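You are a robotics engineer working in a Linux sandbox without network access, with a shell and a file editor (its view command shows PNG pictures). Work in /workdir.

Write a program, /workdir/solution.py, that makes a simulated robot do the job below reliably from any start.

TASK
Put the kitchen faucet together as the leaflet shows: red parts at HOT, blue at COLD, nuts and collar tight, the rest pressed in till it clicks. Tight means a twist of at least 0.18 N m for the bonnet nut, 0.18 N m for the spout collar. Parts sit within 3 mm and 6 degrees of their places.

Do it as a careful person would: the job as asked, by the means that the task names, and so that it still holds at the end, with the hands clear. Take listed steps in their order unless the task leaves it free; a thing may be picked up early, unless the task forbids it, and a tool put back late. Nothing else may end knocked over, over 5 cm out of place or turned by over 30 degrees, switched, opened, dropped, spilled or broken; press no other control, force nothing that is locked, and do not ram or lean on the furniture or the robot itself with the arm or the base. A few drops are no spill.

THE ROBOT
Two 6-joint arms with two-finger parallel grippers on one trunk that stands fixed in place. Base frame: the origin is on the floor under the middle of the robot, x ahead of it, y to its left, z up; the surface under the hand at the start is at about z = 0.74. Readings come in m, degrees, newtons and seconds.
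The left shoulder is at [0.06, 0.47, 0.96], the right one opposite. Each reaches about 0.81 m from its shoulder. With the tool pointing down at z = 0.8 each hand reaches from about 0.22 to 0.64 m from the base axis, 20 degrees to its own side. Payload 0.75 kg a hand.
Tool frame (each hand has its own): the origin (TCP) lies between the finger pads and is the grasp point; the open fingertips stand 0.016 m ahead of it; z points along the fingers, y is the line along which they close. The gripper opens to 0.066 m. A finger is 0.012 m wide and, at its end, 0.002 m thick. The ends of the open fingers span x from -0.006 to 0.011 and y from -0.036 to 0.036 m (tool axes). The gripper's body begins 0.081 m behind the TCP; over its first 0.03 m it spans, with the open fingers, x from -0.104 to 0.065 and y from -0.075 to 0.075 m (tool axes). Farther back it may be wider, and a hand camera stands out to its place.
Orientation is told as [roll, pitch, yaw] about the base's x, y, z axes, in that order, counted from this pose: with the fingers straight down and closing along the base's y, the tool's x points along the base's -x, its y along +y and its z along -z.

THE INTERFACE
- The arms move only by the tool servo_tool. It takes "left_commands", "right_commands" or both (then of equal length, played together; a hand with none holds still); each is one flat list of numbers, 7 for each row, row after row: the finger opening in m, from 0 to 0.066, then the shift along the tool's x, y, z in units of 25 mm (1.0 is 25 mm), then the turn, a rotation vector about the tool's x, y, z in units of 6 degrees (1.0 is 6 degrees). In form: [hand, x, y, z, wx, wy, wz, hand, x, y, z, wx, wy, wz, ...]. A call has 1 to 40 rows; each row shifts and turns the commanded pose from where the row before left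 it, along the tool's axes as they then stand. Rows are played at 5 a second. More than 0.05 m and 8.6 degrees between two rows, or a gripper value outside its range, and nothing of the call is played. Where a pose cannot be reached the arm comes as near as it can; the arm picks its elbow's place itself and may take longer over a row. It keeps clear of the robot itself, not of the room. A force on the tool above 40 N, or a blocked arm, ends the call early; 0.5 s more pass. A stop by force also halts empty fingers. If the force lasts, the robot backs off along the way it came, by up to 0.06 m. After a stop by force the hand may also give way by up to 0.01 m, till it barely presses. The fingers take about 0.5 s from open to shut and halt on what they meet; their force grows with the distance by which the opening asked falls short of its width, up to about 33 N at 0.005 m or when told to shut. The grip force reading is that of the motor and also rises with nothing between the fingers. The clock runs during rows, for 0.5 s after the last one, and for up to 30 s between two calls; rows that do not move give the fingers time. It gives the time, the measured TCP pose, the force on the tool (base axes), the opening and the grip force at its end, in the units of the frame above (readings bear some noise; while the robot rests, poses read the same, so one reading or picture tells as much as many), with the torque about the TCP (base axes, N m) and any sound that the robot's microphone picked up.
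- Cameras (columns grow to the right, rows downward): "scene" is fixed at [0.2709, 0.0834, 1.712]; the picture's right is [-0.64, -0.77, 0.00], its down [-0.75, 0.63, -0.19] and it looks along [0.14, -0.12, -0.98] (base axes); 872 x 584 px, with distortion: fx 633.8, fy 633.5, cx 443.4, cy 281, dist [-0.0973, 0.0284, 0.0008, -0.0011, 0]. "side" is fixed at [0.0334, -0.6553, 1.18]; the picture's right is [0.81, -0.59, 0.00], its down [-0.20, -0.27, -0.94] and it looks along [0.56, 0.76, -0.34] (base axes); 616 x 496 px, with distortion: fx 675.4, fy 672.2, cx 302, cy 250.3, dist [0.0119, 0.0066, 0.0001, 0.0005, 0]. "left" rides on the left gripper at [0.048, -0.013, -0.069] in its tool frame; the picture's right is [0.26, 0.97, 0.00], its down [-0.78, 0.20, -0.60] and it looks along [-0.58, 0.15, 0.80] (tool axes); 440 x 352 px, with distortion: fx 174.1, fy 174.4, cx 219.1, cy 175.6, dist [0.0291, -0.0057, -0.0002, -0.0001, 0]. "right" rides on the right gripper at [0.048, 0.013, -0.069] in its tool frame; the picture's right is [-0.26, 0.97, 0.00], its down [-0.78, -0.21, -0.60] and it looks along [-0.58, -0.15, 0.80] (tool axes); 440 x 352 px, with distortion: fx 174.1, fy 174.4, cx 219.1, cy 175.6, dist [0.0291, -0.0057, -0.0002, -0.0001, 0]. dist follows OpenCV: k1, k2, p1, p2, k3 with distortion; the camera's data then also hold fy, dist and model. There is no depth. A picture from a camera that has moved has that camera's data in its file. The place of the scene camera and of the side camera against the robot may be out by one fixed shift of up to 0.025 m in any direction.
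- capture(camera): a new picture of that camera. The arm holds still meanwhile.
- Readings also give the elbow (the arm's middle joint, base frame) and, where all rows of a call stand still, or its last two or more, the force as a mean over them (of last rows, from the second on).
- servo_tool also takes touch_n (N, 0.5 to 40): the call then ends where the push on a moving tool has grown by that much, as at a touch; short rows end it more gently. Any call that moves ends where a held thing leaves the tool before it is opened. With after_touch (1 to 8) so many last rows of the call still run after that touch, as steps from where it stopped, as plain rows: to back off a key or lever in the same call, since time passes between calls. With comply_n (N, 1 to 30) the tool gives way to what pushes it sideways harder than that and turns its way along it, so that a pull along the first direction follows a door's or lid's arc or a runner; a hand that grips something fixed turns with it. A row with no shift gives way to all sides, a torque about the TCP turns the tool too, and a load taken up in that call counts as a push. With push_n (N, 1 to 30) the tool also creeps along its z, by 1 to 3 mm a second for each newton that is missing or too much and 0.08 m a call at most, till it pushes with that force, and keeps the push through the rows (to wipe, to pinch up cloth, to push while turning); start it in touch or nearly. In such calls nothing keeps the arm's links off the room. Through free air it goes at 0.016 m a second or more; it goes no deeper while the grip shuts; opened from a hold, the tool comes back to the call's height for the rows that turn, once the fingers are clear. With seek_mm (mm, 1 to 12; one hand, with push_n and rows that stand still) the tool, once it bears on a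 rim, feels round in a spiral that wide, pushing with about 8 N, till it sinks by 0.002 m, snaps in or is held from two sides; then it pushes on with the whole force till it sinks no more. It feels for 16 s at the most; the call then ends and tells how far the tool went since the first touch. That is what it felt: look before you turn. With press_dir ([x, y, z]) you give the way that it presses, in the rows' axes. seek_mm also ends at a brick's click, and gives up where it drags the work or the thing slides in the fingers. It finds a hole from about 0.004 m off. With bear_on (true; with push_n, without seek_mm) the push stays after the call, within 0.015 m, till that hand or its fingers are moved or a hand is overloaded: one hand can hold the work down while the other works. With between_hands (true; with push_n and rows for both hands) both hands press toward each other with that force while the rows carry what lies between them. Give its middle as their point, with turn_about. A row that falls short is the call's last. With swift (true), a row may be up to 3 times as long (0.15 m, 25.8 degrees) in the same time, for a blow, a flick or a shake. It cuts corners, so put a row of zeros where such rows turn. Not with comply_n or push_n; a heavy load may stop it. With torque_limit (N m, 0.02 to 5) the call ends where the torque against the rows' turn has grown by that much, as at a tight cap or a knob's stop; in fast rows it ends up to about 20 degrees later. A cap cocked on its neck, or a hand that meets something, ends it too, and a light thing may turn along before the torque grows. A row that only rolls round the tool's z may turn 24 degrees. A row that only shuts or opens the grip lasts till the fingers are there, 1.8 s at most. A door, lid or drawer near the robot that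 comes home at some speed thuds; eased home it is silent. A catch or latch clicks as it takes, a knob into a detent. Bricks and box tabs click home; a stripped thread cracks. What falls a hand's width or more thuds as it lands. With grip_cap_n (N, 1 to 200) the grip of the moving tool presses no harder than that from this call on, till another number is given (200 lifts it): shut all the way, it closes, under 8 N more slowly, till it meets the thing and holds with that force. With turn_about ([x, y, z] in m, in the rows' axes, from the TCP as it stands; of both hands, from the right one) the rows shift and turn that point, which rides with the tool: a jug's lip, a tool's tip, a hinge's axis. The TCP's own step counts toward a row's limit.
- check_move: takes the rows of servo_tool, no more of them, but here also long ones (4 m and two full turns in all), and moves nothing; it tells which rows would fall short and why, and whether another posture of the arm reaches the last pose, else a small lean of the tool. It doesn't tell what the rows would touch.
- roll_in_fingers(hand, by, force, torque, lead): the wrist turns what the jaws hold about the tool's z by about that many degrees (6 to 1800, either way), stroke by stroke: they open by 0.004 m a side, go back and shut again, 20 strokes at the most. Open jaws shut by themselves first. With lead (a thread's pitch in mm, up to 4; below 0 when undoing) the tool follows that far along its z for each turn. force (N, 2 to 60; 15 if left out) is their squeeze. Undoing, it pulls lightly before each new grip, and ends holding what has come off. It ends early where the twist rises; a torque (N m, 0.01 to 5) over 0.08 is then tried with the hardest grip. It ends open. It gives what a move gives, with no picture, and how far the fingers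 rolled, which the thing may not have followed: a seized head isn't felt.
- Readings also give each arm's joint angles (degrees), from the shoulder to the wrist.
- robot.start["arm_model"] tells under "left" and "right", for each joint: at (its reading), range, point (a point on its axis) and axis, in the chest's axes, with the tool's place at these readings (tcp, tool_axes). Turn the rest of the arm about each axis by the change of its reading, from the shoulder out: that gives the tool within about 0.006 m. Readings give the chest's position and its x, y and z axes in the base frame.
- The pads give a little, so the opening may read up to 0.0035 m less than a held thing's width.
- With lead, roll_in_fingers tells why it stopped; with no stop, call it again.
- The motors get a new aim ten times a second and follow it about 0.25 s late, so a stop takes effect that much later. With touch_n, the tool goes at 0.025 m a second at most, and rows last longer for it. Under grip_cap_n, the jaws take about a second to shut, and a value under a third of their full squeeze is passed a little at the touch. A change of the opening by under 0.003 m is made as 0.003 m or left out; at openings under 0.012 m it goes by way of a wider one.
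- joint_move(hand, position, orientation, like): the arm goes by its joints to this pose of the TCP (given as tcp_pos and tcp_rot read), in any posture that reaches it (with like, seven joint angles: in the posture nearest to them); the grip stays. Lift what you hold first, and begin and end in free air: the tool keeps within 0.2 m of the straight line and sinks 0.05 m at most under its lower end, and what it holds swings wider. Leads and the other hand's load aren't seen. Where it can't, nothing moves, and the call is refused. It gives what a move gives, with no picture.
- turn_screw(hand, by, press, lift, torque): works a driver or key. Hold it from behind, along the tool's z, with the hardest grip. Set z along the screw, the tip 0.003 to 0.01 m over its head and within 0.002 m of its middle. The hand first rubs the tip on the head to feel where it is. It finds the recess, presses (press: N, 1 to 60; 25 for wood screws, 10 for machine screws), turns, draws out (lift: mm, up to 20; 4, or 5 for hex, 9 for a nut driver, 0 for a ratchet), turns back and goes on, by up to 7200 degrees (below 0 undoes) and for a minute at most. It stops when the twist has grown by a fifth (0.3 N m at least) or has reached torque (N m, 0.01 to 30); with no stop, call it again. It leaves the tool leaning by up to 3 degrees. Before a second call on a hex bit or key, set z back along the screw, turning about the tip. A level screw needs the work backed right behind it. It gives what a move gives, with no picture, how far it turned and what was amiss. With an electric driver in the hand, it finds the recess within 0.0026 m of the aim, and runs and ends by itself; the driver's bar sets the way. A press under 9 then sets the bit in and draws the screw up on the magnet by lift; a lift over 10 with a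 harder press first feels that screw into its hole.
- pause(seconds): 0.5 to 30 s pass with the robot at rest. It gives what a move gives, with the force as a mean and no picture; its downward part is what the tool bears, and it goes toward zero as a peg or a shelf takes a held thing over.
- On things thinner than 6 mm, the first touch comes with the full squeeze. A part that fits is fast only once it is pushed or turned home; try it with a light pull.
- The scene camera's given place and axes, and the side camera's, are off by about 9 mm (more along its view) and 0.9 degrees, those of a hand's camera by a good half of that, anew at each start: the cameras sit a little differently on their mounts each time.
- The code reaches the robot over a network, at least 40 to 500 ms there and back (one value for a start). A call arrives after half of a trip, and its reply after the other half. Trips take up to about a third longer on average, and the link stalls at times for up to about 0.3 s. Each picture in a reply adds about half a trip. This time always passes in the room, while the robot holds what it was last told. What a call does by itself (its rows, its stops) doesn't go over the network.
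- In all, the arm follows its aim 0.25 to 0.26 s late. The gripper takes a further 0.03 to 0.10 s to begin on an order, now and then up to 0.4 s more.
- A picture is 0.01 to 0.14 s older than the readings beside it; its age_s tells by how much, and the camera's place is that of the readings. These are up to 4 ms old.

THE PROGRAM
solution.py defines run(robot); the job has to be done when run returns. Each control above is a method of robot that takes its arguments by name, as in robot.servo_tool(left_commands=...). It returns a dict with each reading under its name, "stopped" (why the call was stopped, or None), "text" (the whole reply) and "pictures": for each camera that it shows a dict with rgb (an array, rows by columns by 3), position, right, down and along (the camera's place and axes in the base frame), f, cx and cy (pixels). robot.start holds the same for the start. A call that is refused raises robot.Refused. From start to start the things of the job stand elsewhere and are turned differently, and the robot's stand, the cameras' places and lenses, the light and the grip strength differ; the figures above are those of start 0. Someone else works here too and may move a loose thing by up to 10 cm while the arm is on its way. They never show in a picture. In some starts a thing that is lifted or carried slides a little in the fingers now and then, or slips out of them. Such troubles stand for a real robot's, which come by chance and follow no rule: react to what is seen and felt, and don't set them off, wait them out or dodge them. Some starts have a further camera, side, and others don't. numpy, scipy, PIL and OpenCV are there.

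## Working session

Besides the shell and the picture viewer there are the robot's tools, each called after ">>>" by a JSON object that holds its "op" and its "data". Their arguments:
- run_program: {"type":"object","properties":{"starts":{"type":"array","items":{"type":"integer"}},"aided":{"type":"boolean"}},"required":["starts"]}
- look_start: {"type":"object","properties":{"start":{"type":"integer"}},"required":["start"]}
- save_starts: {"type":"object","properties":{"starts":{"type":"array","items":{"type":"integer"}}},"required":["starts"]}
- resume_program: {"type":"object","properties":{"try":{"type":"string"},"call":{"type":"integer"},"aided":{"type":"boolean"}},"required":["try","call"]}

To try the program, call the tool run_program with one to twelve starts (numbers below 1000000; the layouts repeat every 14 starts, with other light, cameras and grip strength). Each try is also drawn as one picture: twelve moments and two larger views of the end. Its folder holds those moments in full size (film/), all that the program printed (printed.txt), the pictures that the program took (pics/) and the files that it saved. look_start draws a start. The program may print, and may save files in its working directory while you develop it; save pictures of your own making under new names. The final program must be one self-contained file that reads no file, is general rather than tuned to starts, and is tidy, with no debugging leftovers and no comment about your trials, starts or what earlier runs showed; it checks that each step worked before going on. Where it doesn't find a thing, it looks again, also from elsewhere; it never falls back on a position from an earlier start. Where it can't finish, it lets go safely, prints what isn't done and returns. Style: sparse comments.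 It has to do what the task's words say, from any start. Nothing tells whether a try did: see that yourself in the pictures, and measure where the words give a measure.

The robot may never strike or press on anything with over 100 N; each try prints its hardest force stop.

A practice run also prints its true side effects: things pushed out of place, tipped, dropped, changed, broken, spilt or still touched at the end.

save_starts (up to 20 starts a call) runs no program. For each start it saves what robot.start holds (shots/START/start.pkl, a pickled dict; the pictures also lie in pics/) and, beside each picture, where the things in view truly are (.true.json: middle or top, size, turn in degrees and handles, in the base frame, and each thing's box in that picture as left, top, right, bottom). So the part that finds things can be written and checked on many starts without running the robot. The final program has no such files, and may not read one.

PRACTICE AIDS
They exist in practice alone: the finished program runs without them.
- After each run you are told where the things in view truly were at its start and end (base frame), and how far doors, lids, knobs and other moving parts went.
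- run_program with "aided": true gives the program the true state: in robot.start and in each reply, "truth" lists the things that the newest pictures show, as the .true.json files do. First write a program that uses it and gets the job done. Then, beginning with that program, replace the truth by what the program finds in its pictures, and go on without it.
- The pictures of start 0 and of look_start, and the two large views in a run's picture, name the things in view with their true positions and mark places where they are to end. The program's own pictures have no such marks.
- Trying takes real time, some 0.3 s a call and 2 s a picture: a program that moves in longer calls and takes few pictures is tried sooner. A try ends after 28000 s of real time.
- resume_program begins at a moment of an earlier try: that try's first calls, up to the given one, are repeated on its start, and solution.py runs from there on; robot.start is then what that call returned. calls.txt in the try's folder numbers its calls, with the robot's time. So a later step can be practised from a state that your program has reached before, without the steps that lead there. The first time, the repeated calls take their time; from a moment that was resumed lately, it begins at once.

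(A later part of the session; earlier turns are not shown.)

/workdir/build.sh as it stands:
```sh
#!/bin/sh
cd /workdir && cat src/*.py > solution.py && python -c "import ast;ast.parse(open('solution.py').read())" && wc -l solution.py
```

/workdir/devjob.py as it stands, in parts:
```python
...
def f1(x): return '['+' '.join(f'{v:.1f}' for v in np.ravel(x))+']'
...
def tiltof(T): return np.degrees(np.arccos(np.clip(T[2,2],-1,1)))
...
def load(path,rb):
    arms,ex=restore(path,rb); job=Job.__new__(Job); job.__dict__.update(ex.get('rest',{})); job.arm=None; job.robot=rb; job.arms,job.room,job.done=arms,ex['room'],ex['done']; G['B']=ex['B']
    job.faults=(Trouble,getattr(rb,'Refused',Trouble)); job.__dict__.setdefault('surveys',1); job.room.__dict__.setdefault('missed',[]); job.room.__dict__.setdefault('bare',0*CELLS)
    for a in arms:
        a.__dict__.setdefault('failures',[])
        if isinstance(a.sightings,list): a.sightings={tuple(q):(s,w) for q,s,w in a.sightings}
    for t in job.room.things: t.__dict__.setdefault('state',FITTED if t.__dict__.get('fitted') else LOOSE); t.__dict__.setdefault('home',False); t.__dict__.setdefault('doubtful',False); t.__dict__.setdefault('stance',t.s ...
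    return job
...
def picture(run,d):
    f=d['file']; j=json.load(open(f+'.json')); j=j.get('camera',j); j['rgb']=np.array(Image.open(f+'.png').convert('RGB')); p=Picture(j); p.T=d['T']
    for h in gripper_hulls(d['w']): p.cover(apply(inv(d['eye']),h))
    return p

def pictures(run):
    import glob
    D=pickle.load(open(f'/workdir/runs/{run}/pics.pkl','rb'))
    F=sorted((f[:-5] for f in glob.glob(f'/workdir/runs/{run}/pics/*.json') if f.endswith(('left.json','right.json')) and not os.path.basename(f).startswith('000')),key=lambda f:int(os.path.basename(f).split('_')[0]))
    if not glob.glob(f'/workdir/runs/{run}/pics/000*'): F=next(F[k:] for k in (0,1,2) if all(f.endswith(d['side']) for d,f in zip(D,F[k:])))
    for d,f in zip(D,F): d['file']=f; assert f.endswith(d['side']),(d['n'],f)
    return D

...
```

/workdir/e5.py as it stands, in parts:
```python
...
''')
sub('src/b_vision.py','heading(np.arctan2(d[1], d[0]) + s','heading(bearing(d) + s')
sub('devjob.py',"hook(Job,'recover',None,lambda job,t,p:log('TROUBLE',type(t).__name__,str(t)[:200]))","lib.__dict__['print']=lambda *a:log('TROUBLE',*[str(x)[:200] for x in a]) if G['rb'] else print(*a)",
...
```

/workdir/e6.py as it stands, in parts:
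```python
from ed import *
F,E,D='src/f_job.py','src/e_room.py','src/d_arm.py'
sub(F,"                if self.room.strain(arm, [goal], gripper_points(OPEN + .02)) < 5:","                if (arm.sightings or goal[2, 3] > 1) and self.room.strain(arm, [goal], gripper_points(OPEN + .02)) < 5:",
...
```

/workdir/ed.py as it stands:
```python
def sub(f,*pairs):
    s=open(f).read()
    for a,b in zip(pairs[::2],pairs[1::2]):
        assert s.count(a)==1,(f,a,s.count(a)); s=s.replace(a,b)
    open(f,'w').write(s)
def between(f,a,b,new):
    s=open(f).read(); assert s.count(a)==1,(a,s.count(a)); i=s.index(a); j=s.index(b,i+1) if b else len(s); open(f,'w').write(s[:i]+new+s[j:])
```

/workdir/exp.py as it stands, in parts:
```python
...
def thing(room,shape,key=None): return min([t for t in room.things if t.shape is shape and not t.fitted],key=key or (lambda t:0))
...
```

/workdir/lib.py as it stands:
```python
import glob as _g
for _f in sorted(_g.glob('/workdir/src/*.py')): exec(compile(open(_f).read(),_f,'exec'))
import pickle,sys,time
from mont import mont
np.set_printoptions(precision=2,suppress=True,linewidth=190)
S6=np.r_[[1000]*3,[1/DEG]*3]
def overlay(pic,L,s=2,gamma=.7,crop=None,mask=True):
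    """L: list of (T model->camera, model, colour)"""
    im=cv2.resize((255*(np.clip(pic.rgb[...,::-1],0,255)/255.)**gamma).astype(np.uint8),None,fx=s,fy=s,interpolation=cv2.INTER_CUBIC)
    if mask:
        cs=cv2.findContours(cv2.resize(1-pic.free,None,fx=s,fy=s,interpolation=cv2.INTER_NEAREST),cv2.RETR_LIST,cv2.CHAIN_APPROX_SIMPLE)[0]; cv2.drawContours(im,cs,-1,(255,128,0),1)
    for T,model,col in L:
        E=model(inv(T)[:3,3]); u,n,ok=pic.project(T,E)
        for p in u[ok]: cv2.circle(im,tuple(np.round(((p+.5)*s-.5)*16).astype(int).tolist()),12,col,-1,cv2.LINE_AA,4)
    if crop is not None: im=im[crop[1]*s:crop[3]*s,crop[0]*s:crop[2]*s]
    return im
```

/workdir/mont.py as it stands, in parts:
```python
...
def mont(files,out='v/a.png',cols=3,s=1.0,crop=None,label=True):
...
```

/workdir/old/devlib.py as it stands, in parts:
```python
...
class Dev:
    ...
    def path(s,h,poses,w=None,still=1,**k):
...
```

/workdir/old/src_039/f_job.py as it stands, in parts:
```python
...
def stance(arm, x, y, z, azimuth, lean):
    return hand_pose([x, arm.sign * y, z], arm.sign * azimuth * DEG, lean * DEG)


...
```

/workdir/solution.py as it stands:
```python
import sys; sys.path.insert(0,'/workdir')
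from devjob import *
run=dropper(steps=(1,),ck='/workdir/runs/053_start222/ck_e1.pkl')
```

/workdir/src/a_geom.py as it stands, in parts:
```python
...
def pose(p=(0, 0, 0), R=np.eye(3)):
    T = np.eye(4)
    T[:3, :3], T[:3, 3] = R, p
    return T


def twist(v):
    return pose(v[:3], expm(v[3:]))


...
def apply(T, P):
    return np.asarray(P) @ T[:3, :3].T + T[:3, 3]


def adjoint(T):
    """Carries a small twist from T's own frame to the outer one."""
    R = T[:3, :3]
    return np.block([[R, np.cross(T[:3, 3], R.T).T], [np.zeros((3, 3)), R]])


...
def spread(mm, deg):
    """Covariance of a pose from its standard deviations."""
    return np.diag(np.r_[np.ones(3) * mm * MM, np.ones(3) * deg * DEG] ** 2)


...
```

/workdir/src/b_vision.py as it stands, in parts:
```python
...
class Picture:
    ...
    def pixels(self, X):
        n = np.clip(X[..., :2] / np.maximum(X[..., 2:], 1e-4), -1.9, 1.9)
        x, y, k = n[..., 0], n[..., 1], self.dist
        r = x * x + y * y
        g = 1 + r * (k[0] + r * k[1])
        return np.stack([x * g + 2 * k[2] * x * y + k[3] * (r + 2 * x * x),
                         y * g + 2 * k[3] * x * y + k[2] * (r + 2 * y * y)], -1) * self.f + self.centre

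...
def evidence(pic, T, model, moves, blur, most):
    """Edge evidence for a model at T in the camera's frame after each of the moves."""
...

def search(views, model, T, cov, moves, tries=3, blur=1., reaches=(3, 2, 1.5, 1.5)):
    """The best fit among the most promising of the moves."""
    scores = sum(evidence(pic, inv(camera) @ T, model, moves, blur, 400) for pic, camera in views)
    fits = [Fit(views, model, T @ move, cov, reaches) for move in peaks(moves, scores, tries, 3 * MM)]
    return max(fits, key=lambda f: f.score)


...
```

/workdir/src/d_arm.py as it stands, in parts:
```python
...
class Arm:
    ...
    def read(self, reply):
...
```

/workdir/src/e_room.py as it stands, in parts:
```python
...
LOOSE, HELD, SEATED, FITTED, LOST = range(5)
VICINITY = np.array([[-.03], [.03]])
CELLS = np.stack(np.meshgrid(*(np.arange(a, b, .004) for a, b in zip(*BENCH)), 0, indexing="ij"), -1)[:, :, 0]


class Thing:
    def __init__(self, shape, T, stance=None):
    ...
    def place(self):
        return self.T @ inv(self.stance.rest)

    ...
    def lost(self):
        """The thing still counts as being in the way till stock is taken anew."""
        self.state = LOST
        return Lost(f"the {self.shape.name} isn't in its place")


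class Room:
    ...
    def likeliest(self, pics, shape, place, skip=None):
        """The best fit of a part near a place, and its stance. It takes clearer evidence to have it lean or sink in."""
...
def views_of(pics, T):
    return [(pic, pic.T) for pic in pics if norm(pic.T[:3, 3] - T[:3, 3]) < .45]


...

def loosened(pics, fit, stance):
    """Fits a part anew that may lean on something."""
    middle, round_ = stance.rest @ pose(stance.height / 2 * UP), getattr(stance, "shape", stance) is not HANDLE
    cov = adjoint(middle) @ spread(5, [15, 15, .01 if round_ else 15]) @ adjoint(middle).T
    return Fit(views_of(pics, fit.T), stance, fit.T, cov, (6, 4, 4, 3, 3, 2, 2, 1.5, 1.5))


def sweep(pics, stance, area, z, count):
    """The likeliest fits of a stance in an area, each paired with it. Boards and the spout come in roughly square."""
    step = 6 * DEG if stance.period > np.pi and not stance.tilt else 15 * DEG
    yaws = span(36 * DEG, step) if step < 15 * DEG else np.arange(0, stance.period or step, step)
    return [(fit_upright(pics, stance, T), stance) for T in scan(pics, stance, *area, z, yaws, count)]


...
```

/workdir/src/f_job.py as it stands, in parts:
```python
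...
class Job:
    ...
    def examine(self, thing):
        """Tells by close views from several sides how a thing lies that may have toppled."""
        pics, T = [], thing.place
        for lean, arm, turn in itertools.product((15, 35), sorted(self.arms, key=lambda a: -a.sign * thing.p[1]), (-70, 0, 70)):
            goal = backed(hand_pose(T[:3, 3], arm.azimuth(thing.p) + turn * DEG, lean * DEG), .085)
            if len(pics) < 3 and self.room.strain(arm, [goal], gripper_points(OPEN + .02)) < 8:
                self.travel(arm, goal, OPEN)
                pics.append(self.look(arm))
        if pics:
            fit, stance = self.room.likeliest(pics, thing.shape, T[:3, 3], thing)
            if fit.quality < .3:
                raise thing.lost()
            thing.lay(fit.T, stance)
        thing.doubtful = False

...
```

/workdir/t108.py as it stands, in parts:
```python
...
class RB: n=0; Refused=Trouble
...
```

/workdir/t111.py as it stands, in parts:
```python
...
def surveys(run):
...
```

```bash
cd /workdir && cat o.sh; W=220 sh o.sh 1 054_start222 | grep -v "way " | head -70
```

```text
d=$(ls -d runs/* | tail -1); [ -n "$2" ] && d=runs/$2; echo $d; sed 's/  */ /g; s/\[ /[/g; s/ \]/]/g' $d/out.txt | tail -n +${1:-1} | cut -c1-${W:-260}
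runs/054_start222
273 t0 STEP 1 red cartridge
306 t927 stock 16 pics: cartridge board [-32.7 232.4 740.4], spout board [-8.4 -219.9 740.3], spout [73.3 -194.2 742.0], bonnet nut [-201.4 8.1 740.0], bonnet nut [-102.1 129.5 740.1], spout collar [-100.2 -24.2 740.1], 
306 t927 TRUTH red valve cartridge [-119.2 238.8 771.0] t59, blue valve cartridge [-50.2 233.9 772.0] t0, spout bushing [-218.5 -208.3 752.0] t86, bonnet nut [-102.0 129.8 749.0] t0, bonnet nut [-201.8 8.7 749.0] t0, cro
313 t977 TROUBLE red cartridge: the red cartridge isn't in its place
346 t1057 stock 16 pics: cartridge board [-32.5 232.1 740.5], spout board [2.6 -219.0 740.6], spout [73.1 -193.9 742.2], bonnet nut [-201.4 8.1 740.3], bonnet nut [-101.9 129.5 740.2], spout collar [-100.0 -24.3 740.1], 
346 t1057 TRUTH red valve cartridge [-119.2 238.8 771.0] t59, blue valve cartridge [-50.2 233.9 772.0] t0, spout bushing [-218.5 -208.3 752.0] t86, bonnet nut [-102.0 129.8 749.0] t0, bonnet nut [-201.8 8.7 749.0] t0, cr
353 t1108 TROUBLE red cartridge: the red cartridge isn't in its place
386 t1187 stock 16 pics: cartridge board [-32.3 232.3 740.4], spout board [2.6 -218.8 740.6], spout [73.6 -193.6 742.1], bonnet nut [-201.4 8.1 740.2], bonnet nut [-102.0 129.6 740.2], spout collar [-100.1 -24.0 740.3], 
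386 t1187 TRUTH red valve cartridge [-119.2 238.8 771.0] t59, blue valve cartridge [-50.2 233.9 772.0] t0, spout bushing [-218.5 -208.3 752.0] t86, bonnet nut [-102.0 129.8 749.0] t0, bonnet nut [-201.8 8.7 749.0] t0, cr
393 t1238 TROUBLE red cartridge: the red cartridge isn't in its place
426 t1316 stock 16 pics: cartridge board [-32.5 232.3 740.2], spout board [2.5 -219.1 740.3], spout [73.2 -194.0 742.0], bonnet nut [-201.4 8.1 740.0], bonnet nut [-102.1 129.6 740.1], spout collar [-100.0 -24.1 740.1], 
426 t1316 TRUTH red valve cartridge [-119.2 238.8 771.0] t59, blue valve cartridge [-50.2 233.9 772.0] t0, spout bushing [-218.5 -208.3 752.0] t86, bonnet nut [-102.0 129.8 749.0] t0, bonnet nut [-201.8 8.7 749.0] t0, cr
433 t1367 TROUBLE red cartridge: the red cartridge isn't in its place
466 t1448 stock 16 pics: cartridge board [-32.5 232.3 740.4], spout board [2.5 -218.6 740.8], spout [73.1 -193.1 742.2], bonnet nut [-201.3 8.3 740.2], bonnet nut [-101.8 129.8 740.1], spout collar [-100.0 -24.0 740.3], 
466 t1448 TRUTH red valve cartridge [-119.2 238.8 771.0] t59, blue valve cartridge [-50.2 233.9 772.0] t0, spout bushing [-218.5 -208.3 752.0] t86, bonnet nut [-102.0 129.8 749.0] t0, bonnet nut [-201.8 8.7 749.0] t0, cr
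466 t1448 RESULT 1 red cartridge fuse 28 at (before) -> FAIL dev: enough surveys 1448s
467 t1483 END
```

```bash
cd /workdir && grep -o "red cartridge \[[^]]*\][ TIL0-9]*" runs/054_start222/out.txt; cat t42.py t108.py t113.py t116.py| cut -c1-240; ls runs/054_start222/pics | head -70 | grep png | tr '\n' ' '
```

```text
red cartridge [-90.5 229.5 768.4] TILT 83
red cartridge [-94.0 235.8 757.8] TILT 62
red cartridge [-95.7 238.0 755.3] TILT 55
red cartridge [-89.9 229.1 767.8] TILT 84
red cartridge [-89.9 230.0 767.7] TILT 84
from devjob import *
run=sys.argv[1]; ns=[int(x) for x in sys.argv[2].split(',')]; s=float(sys.argv[3]) if len(sys.argv)>3 else 2
crop=eval(sys.argv[4]) if len(sys.argv)>4 else None
D=pictures(run); ims=[]
for d in D:
    if d['n'] in ns:
        p=picture(run,d); L=[(inv(p.T)@T,SHAPES[k],(0,255,0)) for k,T in d['L']]
        im=overlay(p,L,int(s),crop=crop); cv2.putText(im,f"{d['n']} {d['tag']}",(5,15),0,.5,(0,255,255),1); ims.append(im)
mont(ims,cols=int(sys.argv[5]) if len(sys.argv)>5 else 2)
from devjob import *
import devjob
class RB: n=0; Refused=Trouble
def setup(run,ck):
    job=load(f'runs/{run}/{ck}',RB()); return job,pictures(run)
if __name__=='__main__':
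  for run,ck,shape,c in (('048_start206','ck_1.pkl',RED_CARTRIDGE,[-.0894,.2529,.771]),('049_start205','ck_3.pkl',COLLAR,[-.0844,-.0269,.76])):
    job,D=setup(run,ck); room=job.room; room.things=[t for t in room.things if t.shape is not shape]
    tours=[d for d in D if not d['tag']]
    groups=[tours[:16],tours[16:32]]+([[d for d in D if d['tag']=='examine'][:3]] if shape is COLLAR else [tours[64:67]])
    for g in groups:
        pics=[picture(run,d) for d in g]; t0=time.process_time()
        fits=room.strays(pics,shape,BENCH if len(g)>3 else np.array(c[:2])+VICINITY,5)
        fits.sort(key=lambda f:-f[0].quality*f[0].support/(f[0].support+20)); print(run,len(g),f'{time.process_time()-t0:.0f}s')
        for f,s in fits[:5]:
            T=f.T@s.rest; print(f'   q {f.quality:.2f} s {f.support:.0f} stance {s.tilt/DEG:.0f} tilt {tiltof(T):.0f} dir {bearing(T[:3,2])/DEG:.0f}',f1((apply(T,shape.height/2*UP)-c)*1000))
from t111 import *
def setup2(run,s,S):
    job=load(f'runs/{run}/ck_d0.pkl',RB()); room=job.room; first_=[picture(run,d) for d in S[0]['pics']]
    near=[norm((CELLS-t.p)[...,:2],axis=2)<.035 for t in room.things if t.shape in STANCES]
    room.bare=room.aerial(first_)*~np.any(near,0)[...,None]
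    shape=STEPS[s['step']][0]; job=load(f'runs/{run}/ck_d{s["step"]}.pkl',RB()); job.room.bare=room.bare
    return job,shape
if __name__=='__main__':
  cases={'220':(93,134,327,571,631,757,900,957,1064,1209),'221':(90,297,471,522,692,809,865),'222':(87,306,675,906),'223':(95,488,311,724,958,1024)}
  for k in sys.argv[1].split(','):
    run='053_start'+k; S=surveys(run)
    for s in S:
        if s['n'] not in cases[k] or len(sys.argv)>2 and str(s['n']) not in sys.argv[2].split(','): continue
        job,shape=setup2(run,s,S); room=job.room; pics=[picture(run,d) for d in s['pics']]; t0=time.process_time()
        room.missed=[t for t in room.things if t.state==LOST and t.shape is shape]; room.things=[t for t in room.things if t.state!=LOST]
        for t in list(room.things):
            if t.shape in STANCES and not any(a is t.shape and norm((p-t.place[:3,3])[:2])<.012 for a,p,_ in s['truth']): room.things.remove(t)
        tr=[(p,t) for a,p,t in s['truth'] if a is shape and not any(x.shape is shape and norm((p-x.p)[:2])<.012 for x in room.things)]
        out=[]
        for fit,st in room.strays(pics,shape):
            T=fit.T@st.rest; c=apply(T,shape.height/2*UP); out.append(f"q{fit.quality:.2f} t{tiltof(T):.0f} d{min([norm(c-p) for p,_ in tr] or [1])*1000:.0f}")
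        print(k,s['n'],shape.name,[int(t) for _,t in tr],f'{time.process_time()-t0:.0f}s',' | '.join(out),flush=True)
from t113 import *
k,n=sys.argv[1],int(sys.argv[2]); run='053_start'+k; S=surveys(run); s=next(s for s in S if s['n']==n)
job,shape=setup2(run,s,S); room=job.room; pics=[picture(run,d) for d in s['pics']]
d=lambda:[(t.shape.name[:9],f1(t.place[:3,3]*1000),round(tiltof(t.T)),t.state,int(t.doubtful)) for t in room.things if t.shape in STANCES]
print('before',d()); print('truth',[(a.name[:9],f1(p*1000),t) for a,p,t in s['truth'] if a in STANCES]); room.take_stock(pics); print('after',d())
317_left.png 319_left.png 322_left.png 324_left.png 326_left.png 328_left.png 330_left.png 332_left.png 335_right.png 337_right.png 339_right.png 341_right.png 344_right.png 346_right.png 348_right.png 350_right.png 354_left.png 356_left.png 358_left.png 360_left.png 362_left.png 364_left.png 366_left.png 368_left.png 370_left.png 372_left.png 374_left.png 378_right.png 380_right.png 382_right.png 384_right.png 386_right.png 388_right.png 390_right.png 392_right.png 
```

```bash
cd /workdir && python - <<'E'
from devjob import *
D=pictures('054_start222')
print([(d['n'],d['tag']) for d in D if d['tag']])
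E
ls runs/054_start222/pics | head -5; ls runs/054_start222/pics | wc -l; grep -n "def overlay" -A14 lib.py | cut -c1-200
```

```text
[]
317_left.json
317_left.png
319_left.json
319_left.png
322_left.json
184
7:def overlay(pic,L,s=2,gamma=.7,crop=None,mask=True):
8-    """L: list of (T model->camera, model, colour)"""
9-    im=cv2.resize((255*(np.clip(pic.rgb[...,::-1],0,255)/255.)**gamma).astype(np.uint8),None,fx=s,fy=s,interpolation=cv2.INTER_CUBIC)
10-    if mask:
11-        cs=cv2.findContours(cv2.resize(1-pic.free,None,fx=s,fy=s,interpolation=cv2.INTER_NEAREST),cv2.RETR_LIST,cv2.CHAIN_APPROX_SIMPLE)[0]; cv2.drawContours(im,cs,-1,(255,128,0),1)
12-    for T,model,col in L:
13-        E=model(inv(T)[:3,3]); u,n,ok=pic.project(T,E)
14-        for p in u[ok]: cv2.circle(im,tuple(np.round(((p+.5)*s-.5)*16).astype(int).tolist()),12,col,-1,cv2.LINE_AA,4)
15-    if crop is not None: im=im[crop[1]*s:crop[3]*s,crop[0]*s:crop[2]*s]
16-    return im
```

```bash
cd /workdir && python - <<'E'
from devjob import *
D=pictures('054_start222')
print([(d['n'],d['side'][0]) for d in D][:24])
E
python t42.py 054_start222 308,310,312,313 2 None 2
```

```text
[(275, 'l'), (277, 'l'), (279, 'l'), (281, 'l'), (283, 'l'), (285, 'l'), (287, 'l'), (289, 'l'), (292, 'r'), (294, 'r'), (296, 'r'), (298, 'r'), (300, 'r'), (302, 'r'), (304, 'r'), (306, 'r'), (309, 'l'), (311, 'l'), (313, 'l'), (315, 'l'), (317, 'l'), (319, 'l'), (321, 'l'), (323, 'l')]
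```

View /workdir/v/a.png

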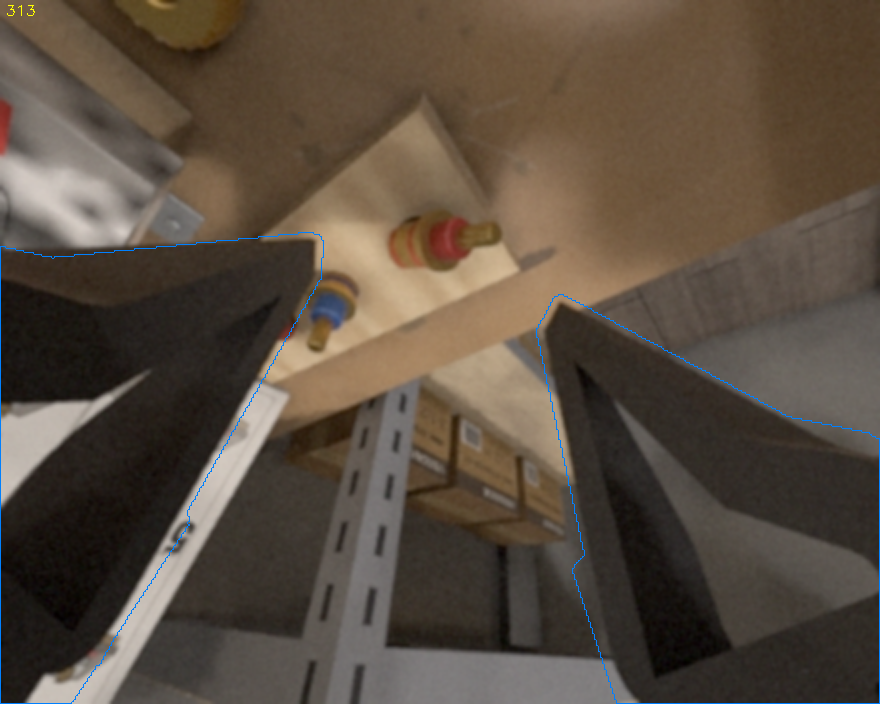

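```bash
cd /workdir && cat > t118.py <<'E'
from t108 import *
run='054_start222'; D=pictures(run); job=load('runs/053_start222/ck_e1.pkl',RB()); room=job.room
th=next(t for t in room.things if t.shape is RED_CARTRIDGE); th.state=LOOSE
tr=np.array([-.1192,.2388,.771]); L=[]
for ns in ((309,311,313),(349,351,353),(389,391,393)):
    pics=[picture(run,d) for d in D if d['n'] in ns]
    fit,st=room.likeliest(pics,RED_CARTRIDGE,np.array([-.115,.238,.758]),th); T=fit.T@st.rest
    print(len(pics),f'q {fit.quality:.2f} s {fit.support:.0f} stance {st.tilt/DEG:.0f} tilt {tiltof(T):.0f}',f1((apply(T,.028*UP)-tr)*1000))
    for p in pics:
        f=Fit([(p,p.T)],st,fit.T,spread(1,.5),(2,1.5,1.5)); print('    alone',f'{f.quality:.2f}',f1((f.T-fit.T)[:3,3]*1000))
        u=p.pixels(apply(inv(p.T),tr)).astype(int)
        L.append(overlay(p,[(inv(p.T)@fit.T,st,(0,255,0))],3,crop=(max(u[0]-50,0),max(u[1]-50,0),max(u[0]-50,0)+100,max(u[1]-50,0)+100)))
mont(L,cols=3)
E
python t118.py
```

```text
3 q 0.25 s 246 stance 84 tilt 67 [-0.1 0.3 0.9]
    alone 0.23 [-0.0 0.1 0.2]
    alone 0.22 [0.0 -0.0 -0.0]
    alone 0.29 [0.1 -0.0 0.0]
3 q 0.19 s 192 stance 84 tilt 84 [3.0 -0.8 0.2]
    alone 0.26 [0.0 -0.4 0.2]
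    alone 0.18 [-0.3 0.6 -0.3]
    alone 0.18 [-0.0 0.1 -0.0]
3 q 0.18 s 178 stance 84 tilt 84 [3.2 -0.9 0.2]
    alone 0.22 [-0.0 -0.2 -0.3]
    alone 0.18 [-0.3 0.3 -0.4]
    alone 0.17 [-0.4 0.2 -0.2]
```

View /workdir/v/a.png

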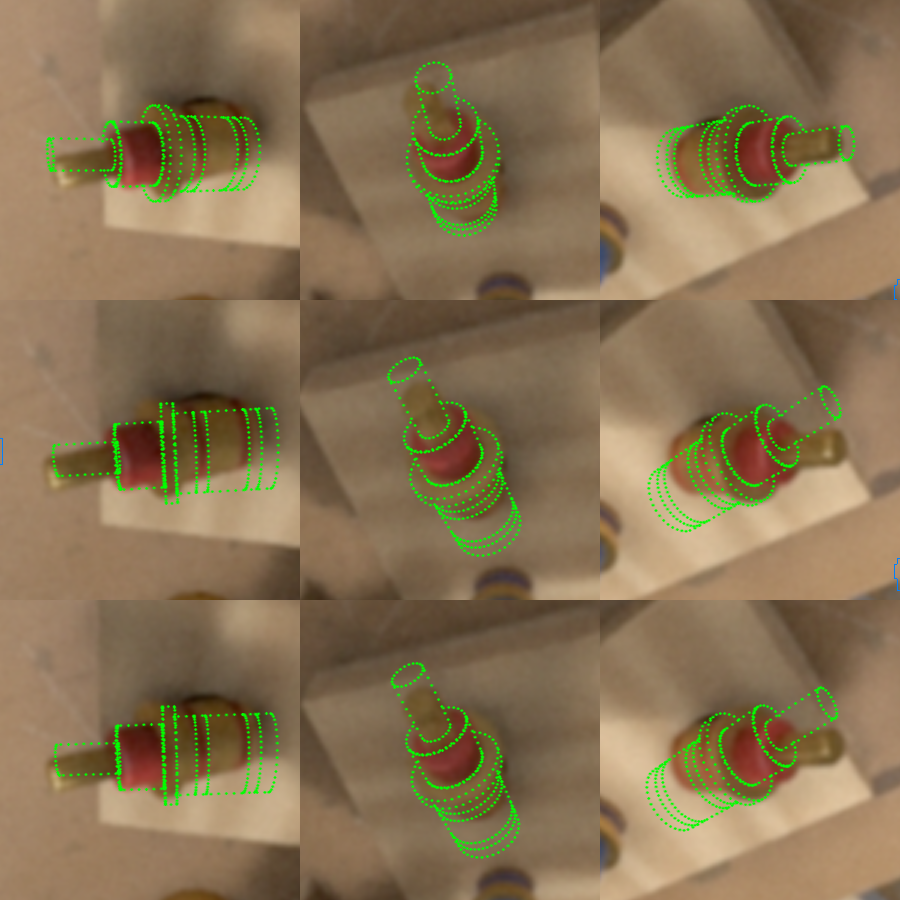

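```bash
cd /workdir && cat > t119.py <<'E'
from t108 import *
run='054_start222'; D=pictures(run); job=load('runs/053_start222/ck_e1.pkl',RB()); room=job.room
th=next(t for t in room.things if t.shape is RED_CARTRIDGE); th.state=LOOSE
tr=np.array([-.1192,.2388,.771]); L=[]
rnd=np.random.default_rng(0)
JOLTS=np.array([twist(v) for v in rnd.normal(0,1,(1500,6))*np.r_[[.003]*3,10*DEG,10*DEG,0]])
def jolted(pics,fit,stance):
    middle=stance.rest@pose(stance.height/2*UP); cov=adjoint(middle)@spread(2,[5,5,.01])@adjoint(middle).T
    moves=middle@JOLTS@inv(middle); views=views_of(pics,fit.T)
    scores=sum(evidence(pic,inv(c)@fit.T,stance,moves,2.,100) for pic,c in views)
    return Fit(views,stance,fit.T@moves[scores.argmax()],cov,(4,3,2,1.5,1.5)),scores.max()
for ns in ((309,311,313),(349,351,353),(389,391,393)):
    pics=[picture(run,d) for d in D if d['n'] in ns]; t0=time.process_time()
    fit,st=room.likeliest(pics,RED_CARTRIDGE,np.array([-.115,.238,.758]),th); print(time.process_time()-t0)
    for k in range(3):
        t0=time.process_time(); fit,s=jolted(pics,fit,st); T=fit.T@st.rest
        print(len(pics),f'ev {s:.3f} q {fit.quality:.2f} s {fit.support:.0f} stance {st.tilt/DEG:.0f} tilt {tiltof(T):.0f}',f1((apply(T,.028*UP)-tr)*1000),f'{time.process_time()-t0:.2f}s')
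    for p in pics:
        u=p.pixels(apply(inv(p.T),tr)).astype(int)
        L.append(overlay(p,[(inv(p.T)@fit.T,st,(0,255,0))],3,crop=(max(u[0]-50,0),max(u[1]-50,0),max(u[0]-50,0)+100,max(u[1]-50,0)+100)))
mont(L,cols=3)
E
python t119.py
```

```text
4.082711079
3 ev 0.151 q 0.37 s 352 stance 84 tilt 58 [-0.2 0.4 0.7] 0.13s
3 ev 0.154 q 0.37 s 349 stance 84 tilt 58 [-0.2 0.3 0.7] 0.11s
3 ev 0.154 q 0.36 s 343 stance 84 tilt 58 [-0.2 0.3 0.7] 0.10s
4.120754749
3 ev 0.125 q 0.28 s 264 stance 84 tilt 70 [0.8 0.3 -0.3] 0.13s
3 ev 0.156 q 0.36 s 345 stance 84 tilt 61 [-0.0 0.3 0.3] 0.10s
3 ev 0.146 q 0.39 s 365 stance 84 tilt 59 [-0.0 0.3 0.5] 0.11s
3.915019018999999
3 ev 0.119 q 0.35 s 327 stance 84 tilt 61 [0.1 0.2 -0.2] 0.13s
3 ev 0.156 q 0.37 s 352 stance 84 tilt 59 [0.1 0.2 0.2] 0.11s
3 ev 0.163 q 0.38 s 357 stance 84 tilt 59 [0.1 0.1 0.2] 0.10s
```

View /workdir/v/a.png

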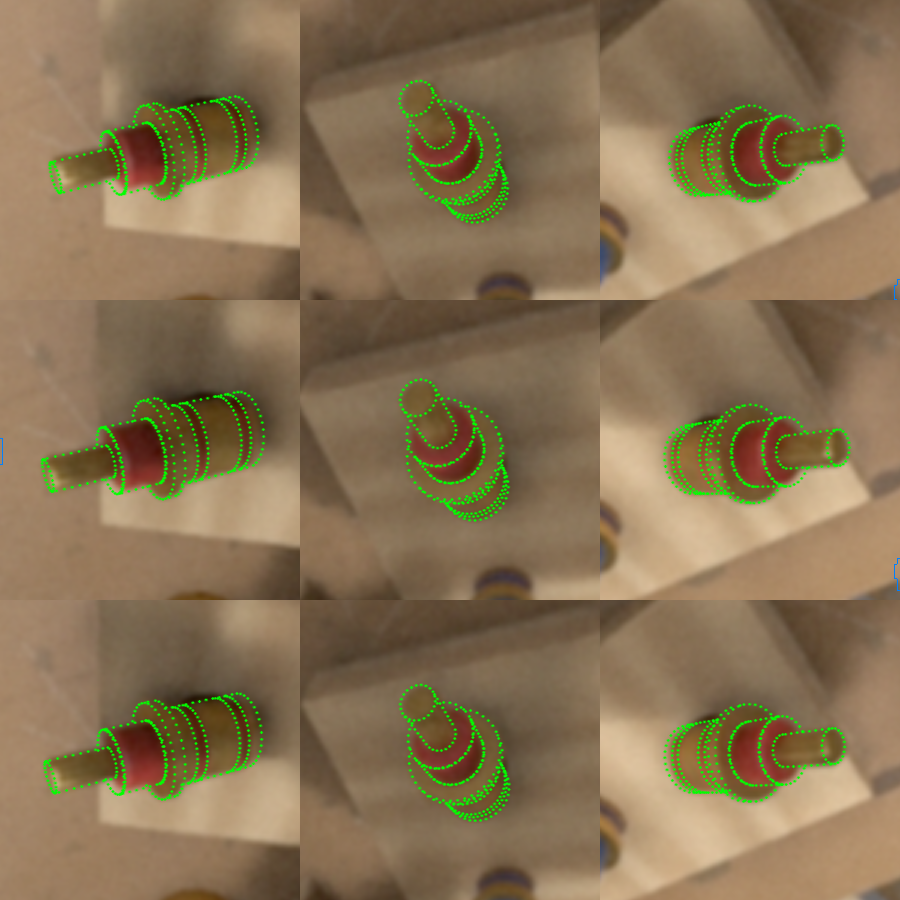

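```bash
cd /workdir && cat t111.py t112.py t114.py | cut -c1-260; cat ed.py
```

```text
from t108 import *
import re,warnings
warnings.simplefilter('ignore')
def surveys(run):
    D=[d for d in pictures(run) if not d['tag']]; L=open(f'runs/{run}/out.txt').read().split('\n'); out=[]; step=None
    for i,l in enumerate(L):
        m=re.match(r'(\d+) t\d+ STEP (\d+)',l)
        if m: step=int(m[2])
        m=re.match(r'(\d+) t\d+ stock (\d+) pics',l)
        if m:
            n,k=int(m[1]),int(m[2]); g=[d for d in D if d['n']<=n][-k:]
            tr=[(NAMES[a.strip()],np.array(b.split(),float)/1000,float(c)) for a,b,c in re.findall(r'([a-z ]+) \[([^\]]*)\] t(\d+)',L[i+1].split('TRUTH')[-1])] if 'TRUTH' in L[i+1] else []
            out.append(dict(n=n,step=step,pics=g,truth=tr,line=l))
    return out
XS,YS=(np.arange(a,b,.004) for a,b in zip(*BENCH))
def aerial(room,pics,h=.008):
    P=np.stack(np.meshgrid(XS,YS,[0.],indexing='ij'),-1).reshape(-1,3); P[:,2]=TABLE
    for T,box in room.blocks():
        on=(abs(apply(inv(T),P))<box[1])[:,:2].all(1); P[on,2]=np.maximum(P[on,2],T[2,3]+box[1,2])
    table=P[:,2]==TABLE; P[:,2]+=h; layers=[]
    for pic in pics:
        X=apply(inv(pic.T),P); u=pic.pixels(X); seen=pic.shows(X,u)&(norm(X,axis=1)<.45)
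        for T,box in room.blocks(): seen&=~behind_box(apply(inv(T),P),apply(inv(T),pic.T[:3,3]),*box)
        c=np.log(pic.sample(u.reshape(len(XS),-1,2)).reshape(-1,3)+10)
        layers.append(np.where(seen[:,None],c-np.median(c[seen&table],0),np.nan))
    return np.nanmedian(layers,0).reshape(len(XS),len(YS),3),(~np.isnan(np.array(layers)[...,0])).sum(0).reshape(len(XS),-1)
def show_(A): return cv2.resize(np.clip(np.exp(np.nan_to_num(A,nan=-3))*[150,115,85],0,255).astype(np.uint8)[::-1,::-1,::-1],None,fx=3,fy=3,interpolation=cv2.INTER_NEAREST)
if __name__=='__main__':
    ims=[]
    for run,ns in (('053_start222',(0,1,6,-7)),):
        S=surveys(run); print([(s['n'],s['step'],len(s['pics'])) for s in S]); job=load(f'runs/{run}/ck_d0.pkl',RB())
        for k in ns:
            t0=time.process_time(); pics=[picture(run,d) for d in S[k]['pics']]; t1=time.process_time(); A,N=aerial(job.room,pics); print(S[k]['n'],t1-t0,time.process_time()-t1)
            if k==0: A0=A; ims+=[show_(A),cv2.resize(np.dstack([np.clip(N*25,0,255).astype(np.uint8)]*3)[::-1,::-1],None,fx=3,fy=3)]
            else: ims+=[show_(A),show_((A-A0)*2)]
    mont(ims,cols=2)
import t111
from t111 import *
from scipy.ndimage import median_filter,gaussian_filter
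t111.XS,t111.YS=XS,YS=np.arange(-.29,.13,.004),np.arange(-.42,.42,.004)
import os
if not os.path.exists('aer.pkl'):
    out=[]
    for run in [f'053_start{s}' for s in (220,221,222,223)]:
        S=surveys(run); job=load(f'runs/{run}/ck_d0.pkl',RB())
        for k,s in enumerate(S):
            pics=[picture(run,d) for d in s['pics']]
            out.append(dict(run=run,k=k,n=s['n'],step=s['step'],truth=s['truth'],A=[aerial(job.room,pics,h) for h in (.008,.014)],things=[(shname(t.shape),t.p) for t in job.room.things]))
    pickle.dump([{**o,'truth':[(shname(a),b,c) for a,b,c in o['truth']]} for o in out],open('aer.pkl','wb'))
O=pickle.load(open('aer.pkl','rb'))
XY=np.stack(np.meshgrid(XS,YS,indexing='ij'),-1)
H={'RED':(1,-1,0),'BLU':(-1,0,1),'NUT':(0,1,-1),'COL':(-1,0,1),'HAN':(-1,0,1),'BUS':(-.7,.3,1)}
SG={'RED':1,'BLU':1,'NUT':2,'COL':2,'HAN':2.5,'BUS':2}
hi=int(sys.argv[1])
for o in O:
    A,N=o['A'][hi]; A=np.nan_to_num(A)
    if o['k']==0: ref=A; things=o['things']; continue
    name=shname(STEPS[o['step']][0]); h=np.array(H[name[:3]]); a,r=A@h,ref@h
    near=np.any([norm(XY-p[:2],axis=2)<.035 for n,p in things if 'BOARD' not in n and n!='SPOUT'],0)
    r=np.where(near,median_filter(r,19),r)
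    s=gaussian_filter(np.minimum(a-r,a-median_filter(a,19))*(N>0),SG[name[:3]])
    tr=[(p,t) for n,p,t in o['truth'] if n==name]
    for n,p,t in o['truth']:
        if n!=name and 'BOARD' not in n and n!='SPOUT': s[norm(XY-p[:2],axis=2)<.025]=0
    res=[]
    for p,t in tr:
        m=norm(XY-p[:2],axis=2)<.03
        if m.any() and p[2]>.7: res.append(f'{s[m].max():.2f} d{norm(XY[m][s[m].argmax()]-p[:2])*1000:.0f} at {f1(p*1000)} t{t:.0f}'.replace('.0 ',' ')); s[norm(XY-p[:2],axis=2)<.04]=0
    i=np.unravel_index(s.argmax(),s.shape)
    print(o['run'][-3:],o['n'],name[:9],'|',' ; '.join(res),f'| false {s.max():.2f}',f1(XY[i]*1000).replace('.0',''),N[i])
from t113 import *
for k,n in (('222',87),('220',571),('220',93)):
    run='053_start'+k; S=surveys(run); s=next(s for s in S if s['n']==n); job,shape=setup2(run,s,S); room=job.room; pics=[picture(run,d) for d in s['pics']]
    room.things=[t for t in room.things if t.state!=LOST]
    for t in list(room.things):
        if t.shape in STANCES and not any(a is t.shape and norm((p-t.place[:3,3])[:2])<.012 for a,p,_ in s['truth']): room.things.remove(t); print('removed',t.shape.name)
    print([(a.name[:8],f1(p*1000)) for a,p,_ in s['truth']])
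    for hue in ((-1,0,1),(-.7,.3,1)):
        now, before = (view @ hue for view in (room.aerial(pics), room.bare))
        news = gaussian_filter(now - np.maximum(before, median_filter(now, 19)), shape.radius / .009).ravel(); cells=CELLS.reshape(-1,3)
        news *= np.min([norm(cells - t.place[:3, 3] * [1, 1, 0], axis=1) for t in room.things], 0) > .02
        print(k,n,hue,[(f1(T[:2,3]*1000),news[norm(cells-T[:3,3],axis=1).argmin()].round(2)) for T in peaks(np.array([pose(p) for p in cells]), news, 5, .03)])
def sub(f,*pairs):
    s=open(f).read()
    for a,b in zip(pairs[::2],pairs[1::2]):
        assert s.count(a)==1,(f,a,s.count(a)); s=s.replace(a,b)
    open(f,'w').write(s)
def between(f,a,b,new):
    s=open(f).read(); assert s.count(a)==1,(a,s.count(a)); i=s.index(a); j=s.index(b,i+1) if b else len(s); open(f,'w').write(s[:i]+new+s[j:])
```

```bash
cd /workdir && cp -r src old/src_054 && python - <<'E'
from ed import *
sub('src/b_vision.py','''def search(views, model, T, cov, moves, tries=3, blur=1., reaches=(3, 2, 1.5, 1.5)):
    """The best fit among the most promising of the moves."""
    scores = sum(evidence(pic, inv(camera) @ T, model, moves, blur, 400) for pic, camera in views)''','''def search(views, model, T, cov, moves, tries=3, blur=1., reaches=(3, 2, 1.5, 1.5), most=400):
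    """The best fit among the most promising of the moves."""
    scores = sum(evidence(pic, inv(camera) @ T, model, moves, blur, most) for pic, camera in views)''')
between('src/e_room.py','def loosened(','def sweep(','''def loosened(pics, fit, stance):
    """Fits a part anew that may lean on something, from the likeliest of many small jolts."""
    middle, views = stance.rest @ pose(stance.height / 2 * UP), views_of(pics, fit.T)
    cov, moves = adjoint(middle) @ spread(2, 5) @ adjoint(middle).T, middle @ JOLTS @ inv(middle)
    for _ in range(2 * bool(views)):
        fit = search(views, stance, fit.T, cov, moves, 1, 2, (4, 3, 2, 1.5, 1.5), 100)
    return fit


''')
sub('src/e_room.py','''[:, :, 0]

''','''[:, :, 0]
JOLTS = np.array([twist(v) for v in np.random.default_rng(0).multivariate_normal(np.zeros(6), spread(3, 10), 1000)])

''')
E
cat lib.py | head -6
cat > t120.py <<'E'
from t113 import *
tot=[]
for k in sys.argv[1].split(','):
    run='053_start'+k; S=surveys(run); D=pictures(run); seen=set()
    for s in S[1:]:
        g=[d for d in D if s['n']<d['n']<=s['n']+8 and d['w']>.06 and d['tag'] in ('','examine')][:3]
        shape=STEPS[s['step']][0]
        if len(g)<2: continue
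        aim=np.mean([apply(d['T']@inv(d['eye']),[0,0,.085]) for d in g],0)
        tr=[(p,t) for a,p,t in s['truth'] if a is shape and norm((p-aim)[:2])<.03]
        if not tr or not os.path.exists(f'runs/{run}/ck_d{s["step"]}.pkl'): continue
        p,t=tr[0]; key=(s['step'],tuple(np.round(p,2)))
        if key in seen: continue
        seen.add(key)
        job=load(f'runs/{run}/ck_d{s["step"]}.pkl',RB()); room=job.room
        room.things=[x for x in room.things if x.state!=LOST and (x.shape not in STANCES or x.shape is not shape and any(a is x.shape and norm((q-x.place[:3,3])[:2])<.012 for a,q,_ in s['truth']))]
        pics=[picture(run,d) for d in g]; t0=time.process_time()
        fit,st=room.likeliest(pics,shape,aim); T=fit.T@st.rest; c=apply(T,shape.height/2*UP)
        print(k,s['n'],shape.name[:10],f'true t{t:.0f} | t{tiltof(T):.0f} st {st.tilt/DEG:.0f} d{norm(c-p)*1000:.1f} q{fit.quality:.2f}',f'{time.process_time()-t0:.0f}s','' if abs(tiltof(T)-t)<8 and norm(c-p)<.004 else 'BAD',flush=True)
E
(python t120.py 220,222 > o1.txt 2>&1 & python t120.py 221,223 > o2.txt 2>&1; wait); cat o1.txt o2.txt; python t118.py | grep -v alone
```

```text
import glob as _g
for _f in sorted(_g.glob('/workdir/src/*.py')): exec(compile(open(_f).read(),_f,'exec'))
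import pickle,sys,time
from mont import mont
np.set_printoptions(precision=2,suppress=True,linewidth=190)
S6=np.r_[[1000]*3,[1/DEG]*3]
220 134 spout bush true t86 | t85 st 85 d1.9 q0.71 4s 
220 571 spout coll true t180 | t180 st 180 d1.0 q0.41 4s 
220 631 spout coll true t90 | t89 st 90 d1.5 q0.38 4s 
220 757 bonnet nut true t0 | t0 st 0 d1.1 q0.47 4s 
220 816 bonnet nut true t0 | t0 st 0 d1.1 q0.46 4s 
220 900 cross hand true t56 | t57 st 56 d0.9 q0.45 10s 
220 957 cross hand true t0 | t0 st 0 d0.7 q0.62 10s 
220 1064 red button true t180 | t180 st 180 d0.9 q0.45 4s 
220 1209 blue butto true t90 | t91 st 90 d1.3 q0.58 4s 
222 306 red cartri true t59 | t59 st 84 d0.7 q0.37 5s 
222 906 blue butto true t180 | t173 st 180 d1.3 q0.62 4s 
222 970 blue butto true t180 | t173 st 180 d2.0 q0.56 4s 
221 90 spout bush true t86 | t85 st 85 d1.7 q0.80 2s 
221 146 spout bush true t86 | t84 st 85 d0.6 q0.64 3s 
221 297 red cartri true t84 | t84 st 84 d0.7 q0.52 5s 
221 354 red cartri true t84 | t84 st 84 d0.8 q0.51 5s 
221 522 blue cartr true t59 | t59 st 84 d0.4 q0.54 5s 
221 809 blue butto true t0 | t0 st 0 d0.4 q0.66 4s 
221 865 blue butto true t39 | t41 st 41 d0.8 q0.64 4s 
223 311 red cartri true t84 | t84 st 84 d0.9 q0.56 5s 
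223 371 red cartri true t84 | t84 st 84 d1.0 q0.56 5s 
223 958 blue butto true t180 | t179 st 180 d0.2 q0.55 4s 
223 1024 blue butto true t39 | t41 st 41 d0.9 q0.80 4s 
3 q 0.38 s 359 stance 84 tilt 59 [-0.2 0.4 0.5]
3 q 0.38 s 356 stance 84 tilt 59 [-0.2 0.4 0.5]
3 q 0.37 s 354 stance 84 tilt 59 [0.0 0.2 0.0]
```

```bash
cd /workdir && python - <<'E'
from ed import *
sub('src/f_job.py','''            if fit.quality < .3:
                raise thing.lost()
            thing.lay(fit.T, stance)''','''            if fit.quality < .28:
                raise thing.lost()
            thing.lay(fit.T, stance)''','''        if fit.quality < .3:
            raise thing.lost()
        yaw =''','''        if fit.quality < (.22 if thing.toppled else .3):
            raise thing.lost()
        yaw =''')
E
```

```text
(no output)
```

>>> {"op": "resume_program", "data": {"try": "053_start222", "call": 273, "aided": true}}

```text
start 222: the program ran to its end; ended at 1090 s after 93 calls; force stops 0; side effects: none; picture: runs/055_start222/film.png
truly, at the start (base frame, m): red valve cartridge middle [0.406, 0.237, 0.772], turned -94.0 degrees; blue valve cartridge middle [0.461, 0.233, 0.772], turned -94.0 degrees; spout bushing middle [0.438, -0.242, 0.778], turned -85.0 degrees; bonnet nut middle [0.408, 0.13, 0.749], turned -92.0 degrees; bonnet nut middle [0.308, 0.009, 0.749], turned -58.0 degrees; cross handle middle [0.332, -0.085, 0.756], turned -102.0 degrees; cross handle middle [0.358, -0.189, 0.756], turned -73.0 degrees; red index button middle [0.511, 0.229, 0.76], turned -94.0 degrees; blue index button middle [0.556, 0.226, 0.76], turned -94.0 degrees; spout collar middle [0.409, -0.024, 0.752], turned -101.0 degrees; gooseneck spout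 middle [0.529, -0.2, 0.852], turned -85.0 degrees; cartridge board middle [0.478, 0.232, 0.749], turned -94.0 degrees; spout board middle [0.512, -0.219, 0.762], turned -85.0 degrees; faucet leaflet middle [0.727, 0.092, 0.873], turned -85.0 degrees
truly, at the end (base frame, m): red valve cartridge middle [0.291, 0.095, 0.768], turned 19.0 degrees; blue valve cartridge middle [0.46, 0.234, 0.772], turned -94.0 degrees; spout bushing middle [0.291, -0.208, 0.752], turned -25.0 degrees; bonnet nut middle [0.408, 0.13, 0.749], turned -92.0 degrees; bonnet nut middle [0.308, 0.009, 0.749], turned -58.0 degrees; cross handle middle [0.332, -0.084, 0.756], turned -101.0 degrees; cross handle middle [0.358, -0.189, 0.756], turned -73.0 degrees; red index button middle [0.51, 0.23, 0.76], turned -94.0 degrees; blue index button middle [0.555, 0.227, 0.76], turned -94.0 degrees; spout collar middle [0.409, -0.024, 0.752], turned -101.0 degrees; gooseneck spout middle [0.529, -0.199, 0.852], turned -85.0 degrees; cartridge board middle [0.477, 0.233, 0.749], turned -94.0 degrees; spout board middle [0.512, -0.219, 0.762], turned -85.0 degrees
1 red cartridge fuse 28 at (before) -> OK 1086s
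```

```bash
cd /workdir; W=200 sh o.sh 1 | grep -v "way \|TRUTH" | head -70
```

```text
runs/055_start222
273 t0 STEP 1 red cartridge
306 t928 stock 16 pics: cartridge board [-32.6 232.4 740.4], spout board [-7.8 -219.8 740.3], spout [74.9 -193.5 742.1], bonnet nut [-201.5 8.1 740.0], bonnet nut [-102.1 129.5 740.2], spout collar [-
313 t978 EXAMINE red cartridge 3 views -> stance 84 tilt 59 [-95.6 237.4 757.1] | true centre [-119.2 238.8 771.0] tilt 59
313 t978 pick left red cartridge [-95.6 237.4 757.1] az 174 lean 29 strain 2.3
316 t997 locate reg- q 0.46 s 149 alt [] d [1.0 0.6 -0.1] | true centre [-119.2 238.8 771.0] tilt 59
318 t1000 locate reg- q 0.52 s 170 alt [] d [-0.4 -0.2 0.1] | true centre [-119.2 238.8 771.0] tilt 59
321 t1003 locate reg- q 0.53 s 169 alt [] d [-0.7 0.1 -0.1] | true centre [-119.2 238.8 771.0] tilt 59
323 t1008 grip l F[-1.8 0.6 3.0] Mz 0.11 w 14.6 29.4 
326 t1012 inspect reg- q 0.54 s 150 d [-0.9 0.0 0.9 -0.9 0.3 0.5] w 14.6 foot[-97.1 138.1 -40.8] tilt[-49.3 4.7] | true centre [-120.2 241.8 808.0] tilt 64
326 t1012 set_down [-126.7 51.6 740.0] tilt 0
328 t1019 inspect reg[-0.2 -0.8 0.7] q 0.47 s 129 d [-0.3 -0.0 0.7 0.2 0.5 -0.2] w 14.4 foot[-128.7 -48.0 -68.1] tilt[0.8 -0.8] | true-est [-0.2 0.2 -0.9] yaw 109 tilt 1
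337 t1032 set down
343 t1045 EXAMINE red cartridge 3 views -> stance 0 tilt 0 [-126.4 51.5 740.1] | true-est [0.5 0.3 -0.1] yaw 109 tilt 0
343 t1045 pick left red cartridge [-126.4 51.5 740.1] az -60 lean 20 strain 0.3
345 t1058 locate reg[-0.2 0.1 0.3] q 0.45 s 60 alt [] d [0.6 -1.2 -0.0] | true-est [-0.0 1.6 -0.1] yaw 109 tilt 0
347 t1060 locate reg[-0.1 -0.1 0.2] q 0.55 s 72 alt [] d [-0.5 0.5 -0.0] | true-est [0.5 1.0 -0.2] yaw 109 tilt 0
349 t1062 locate reg[0.2 0.0 0.0] q 0.48 s 64 alt [] d [0.1 0.5 -0.0] | true-est [0.4 0.5 -0.2] yaw 109 tilt 0
351 t1067 grip l F[-3.3 4.9 1.8] Mz -0.01 w 14.6 29.2 
354 t1070 inspect reg[0.1 0.1 -0.4] q 0.48 s 49 d [-0.4 0.1 -0.4 -0.1 0.0 0.0] w 14.6 foot[-128.4 -50.3 -56.9] tilt[0.1 0.2] | true-est [0.5 0.5 -1.1] yaw 109 tilt 0
355 t1070 inspect reg[0.0 0.1 -0.0] q 0.48 s 49 d [-0.2 -0.1 0.5 -0.1 -0.0 0.0] w 14.6 foot[-128.1 -50.8 -57.1] tilt[0.0 0.2] | true-est [0.2 1.0 -0.9] yaw 109 tilt 0
355 t1070 HELD | true-est [0.2 1.0 -0.9] yaw 109 tilt 0 est tilt 0
355 t1070 set_down [-220.0 95.8 740.0] tilt 0
357 t1074 inspect reg[-0.0 -0.2 0.3] q 0.44 s 42 d [0.1 -0.0 0.2 -0.0 -0.0 0.0] w 14.6 foot[-221.6 -7.1 -68.1] tilt[0.1 0.0] | true-est [-0.3 0.2 -0.9] yaw 110 tilt 0
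365 t1086 set down
365 t1086 RESULT 1 red cartridge fuse 28 at (before) -> OK 1086s
366 t1089 END
```

```bash
cd /workdir && ./build.sh && awk 'length>130{print FILENAME": "FNR": "length}' solution.py; python - <<'E'
import ast,re,collections
s=open('/workdir/solution.py').read(); t=ast.parse(s)
names=[n.name for n in ast.walk(t) if isinstance(n,(ast.FunctionDef,ast.ClassDef))]+[x.id for n in t.body if isinstance(n,ast.Assign) for tg in n.targets for x in ast.walk(tg) if isinstance(x,ast.Name)]+[a.asname or a.name for n in t.body if isinstance(n,(ast.Import,ast.ImportFrom)) for a in n.names]
print([n for n in names if len(re.findall(r'\b'+n+r'\b',s))<2])
attrs=set(re.findall(r'self\.(\w+)',s)); print([a for a in attrs if len(re.findall(r'\.'+a+r'\b',s))<2 and not re.search('def '+a+r'\b',s)])
E
cp solution.py old/solution_056.py
```

```text
2007 solution.py
solution.py: 612: 132
['run']
['__dict__', 'seal']
```

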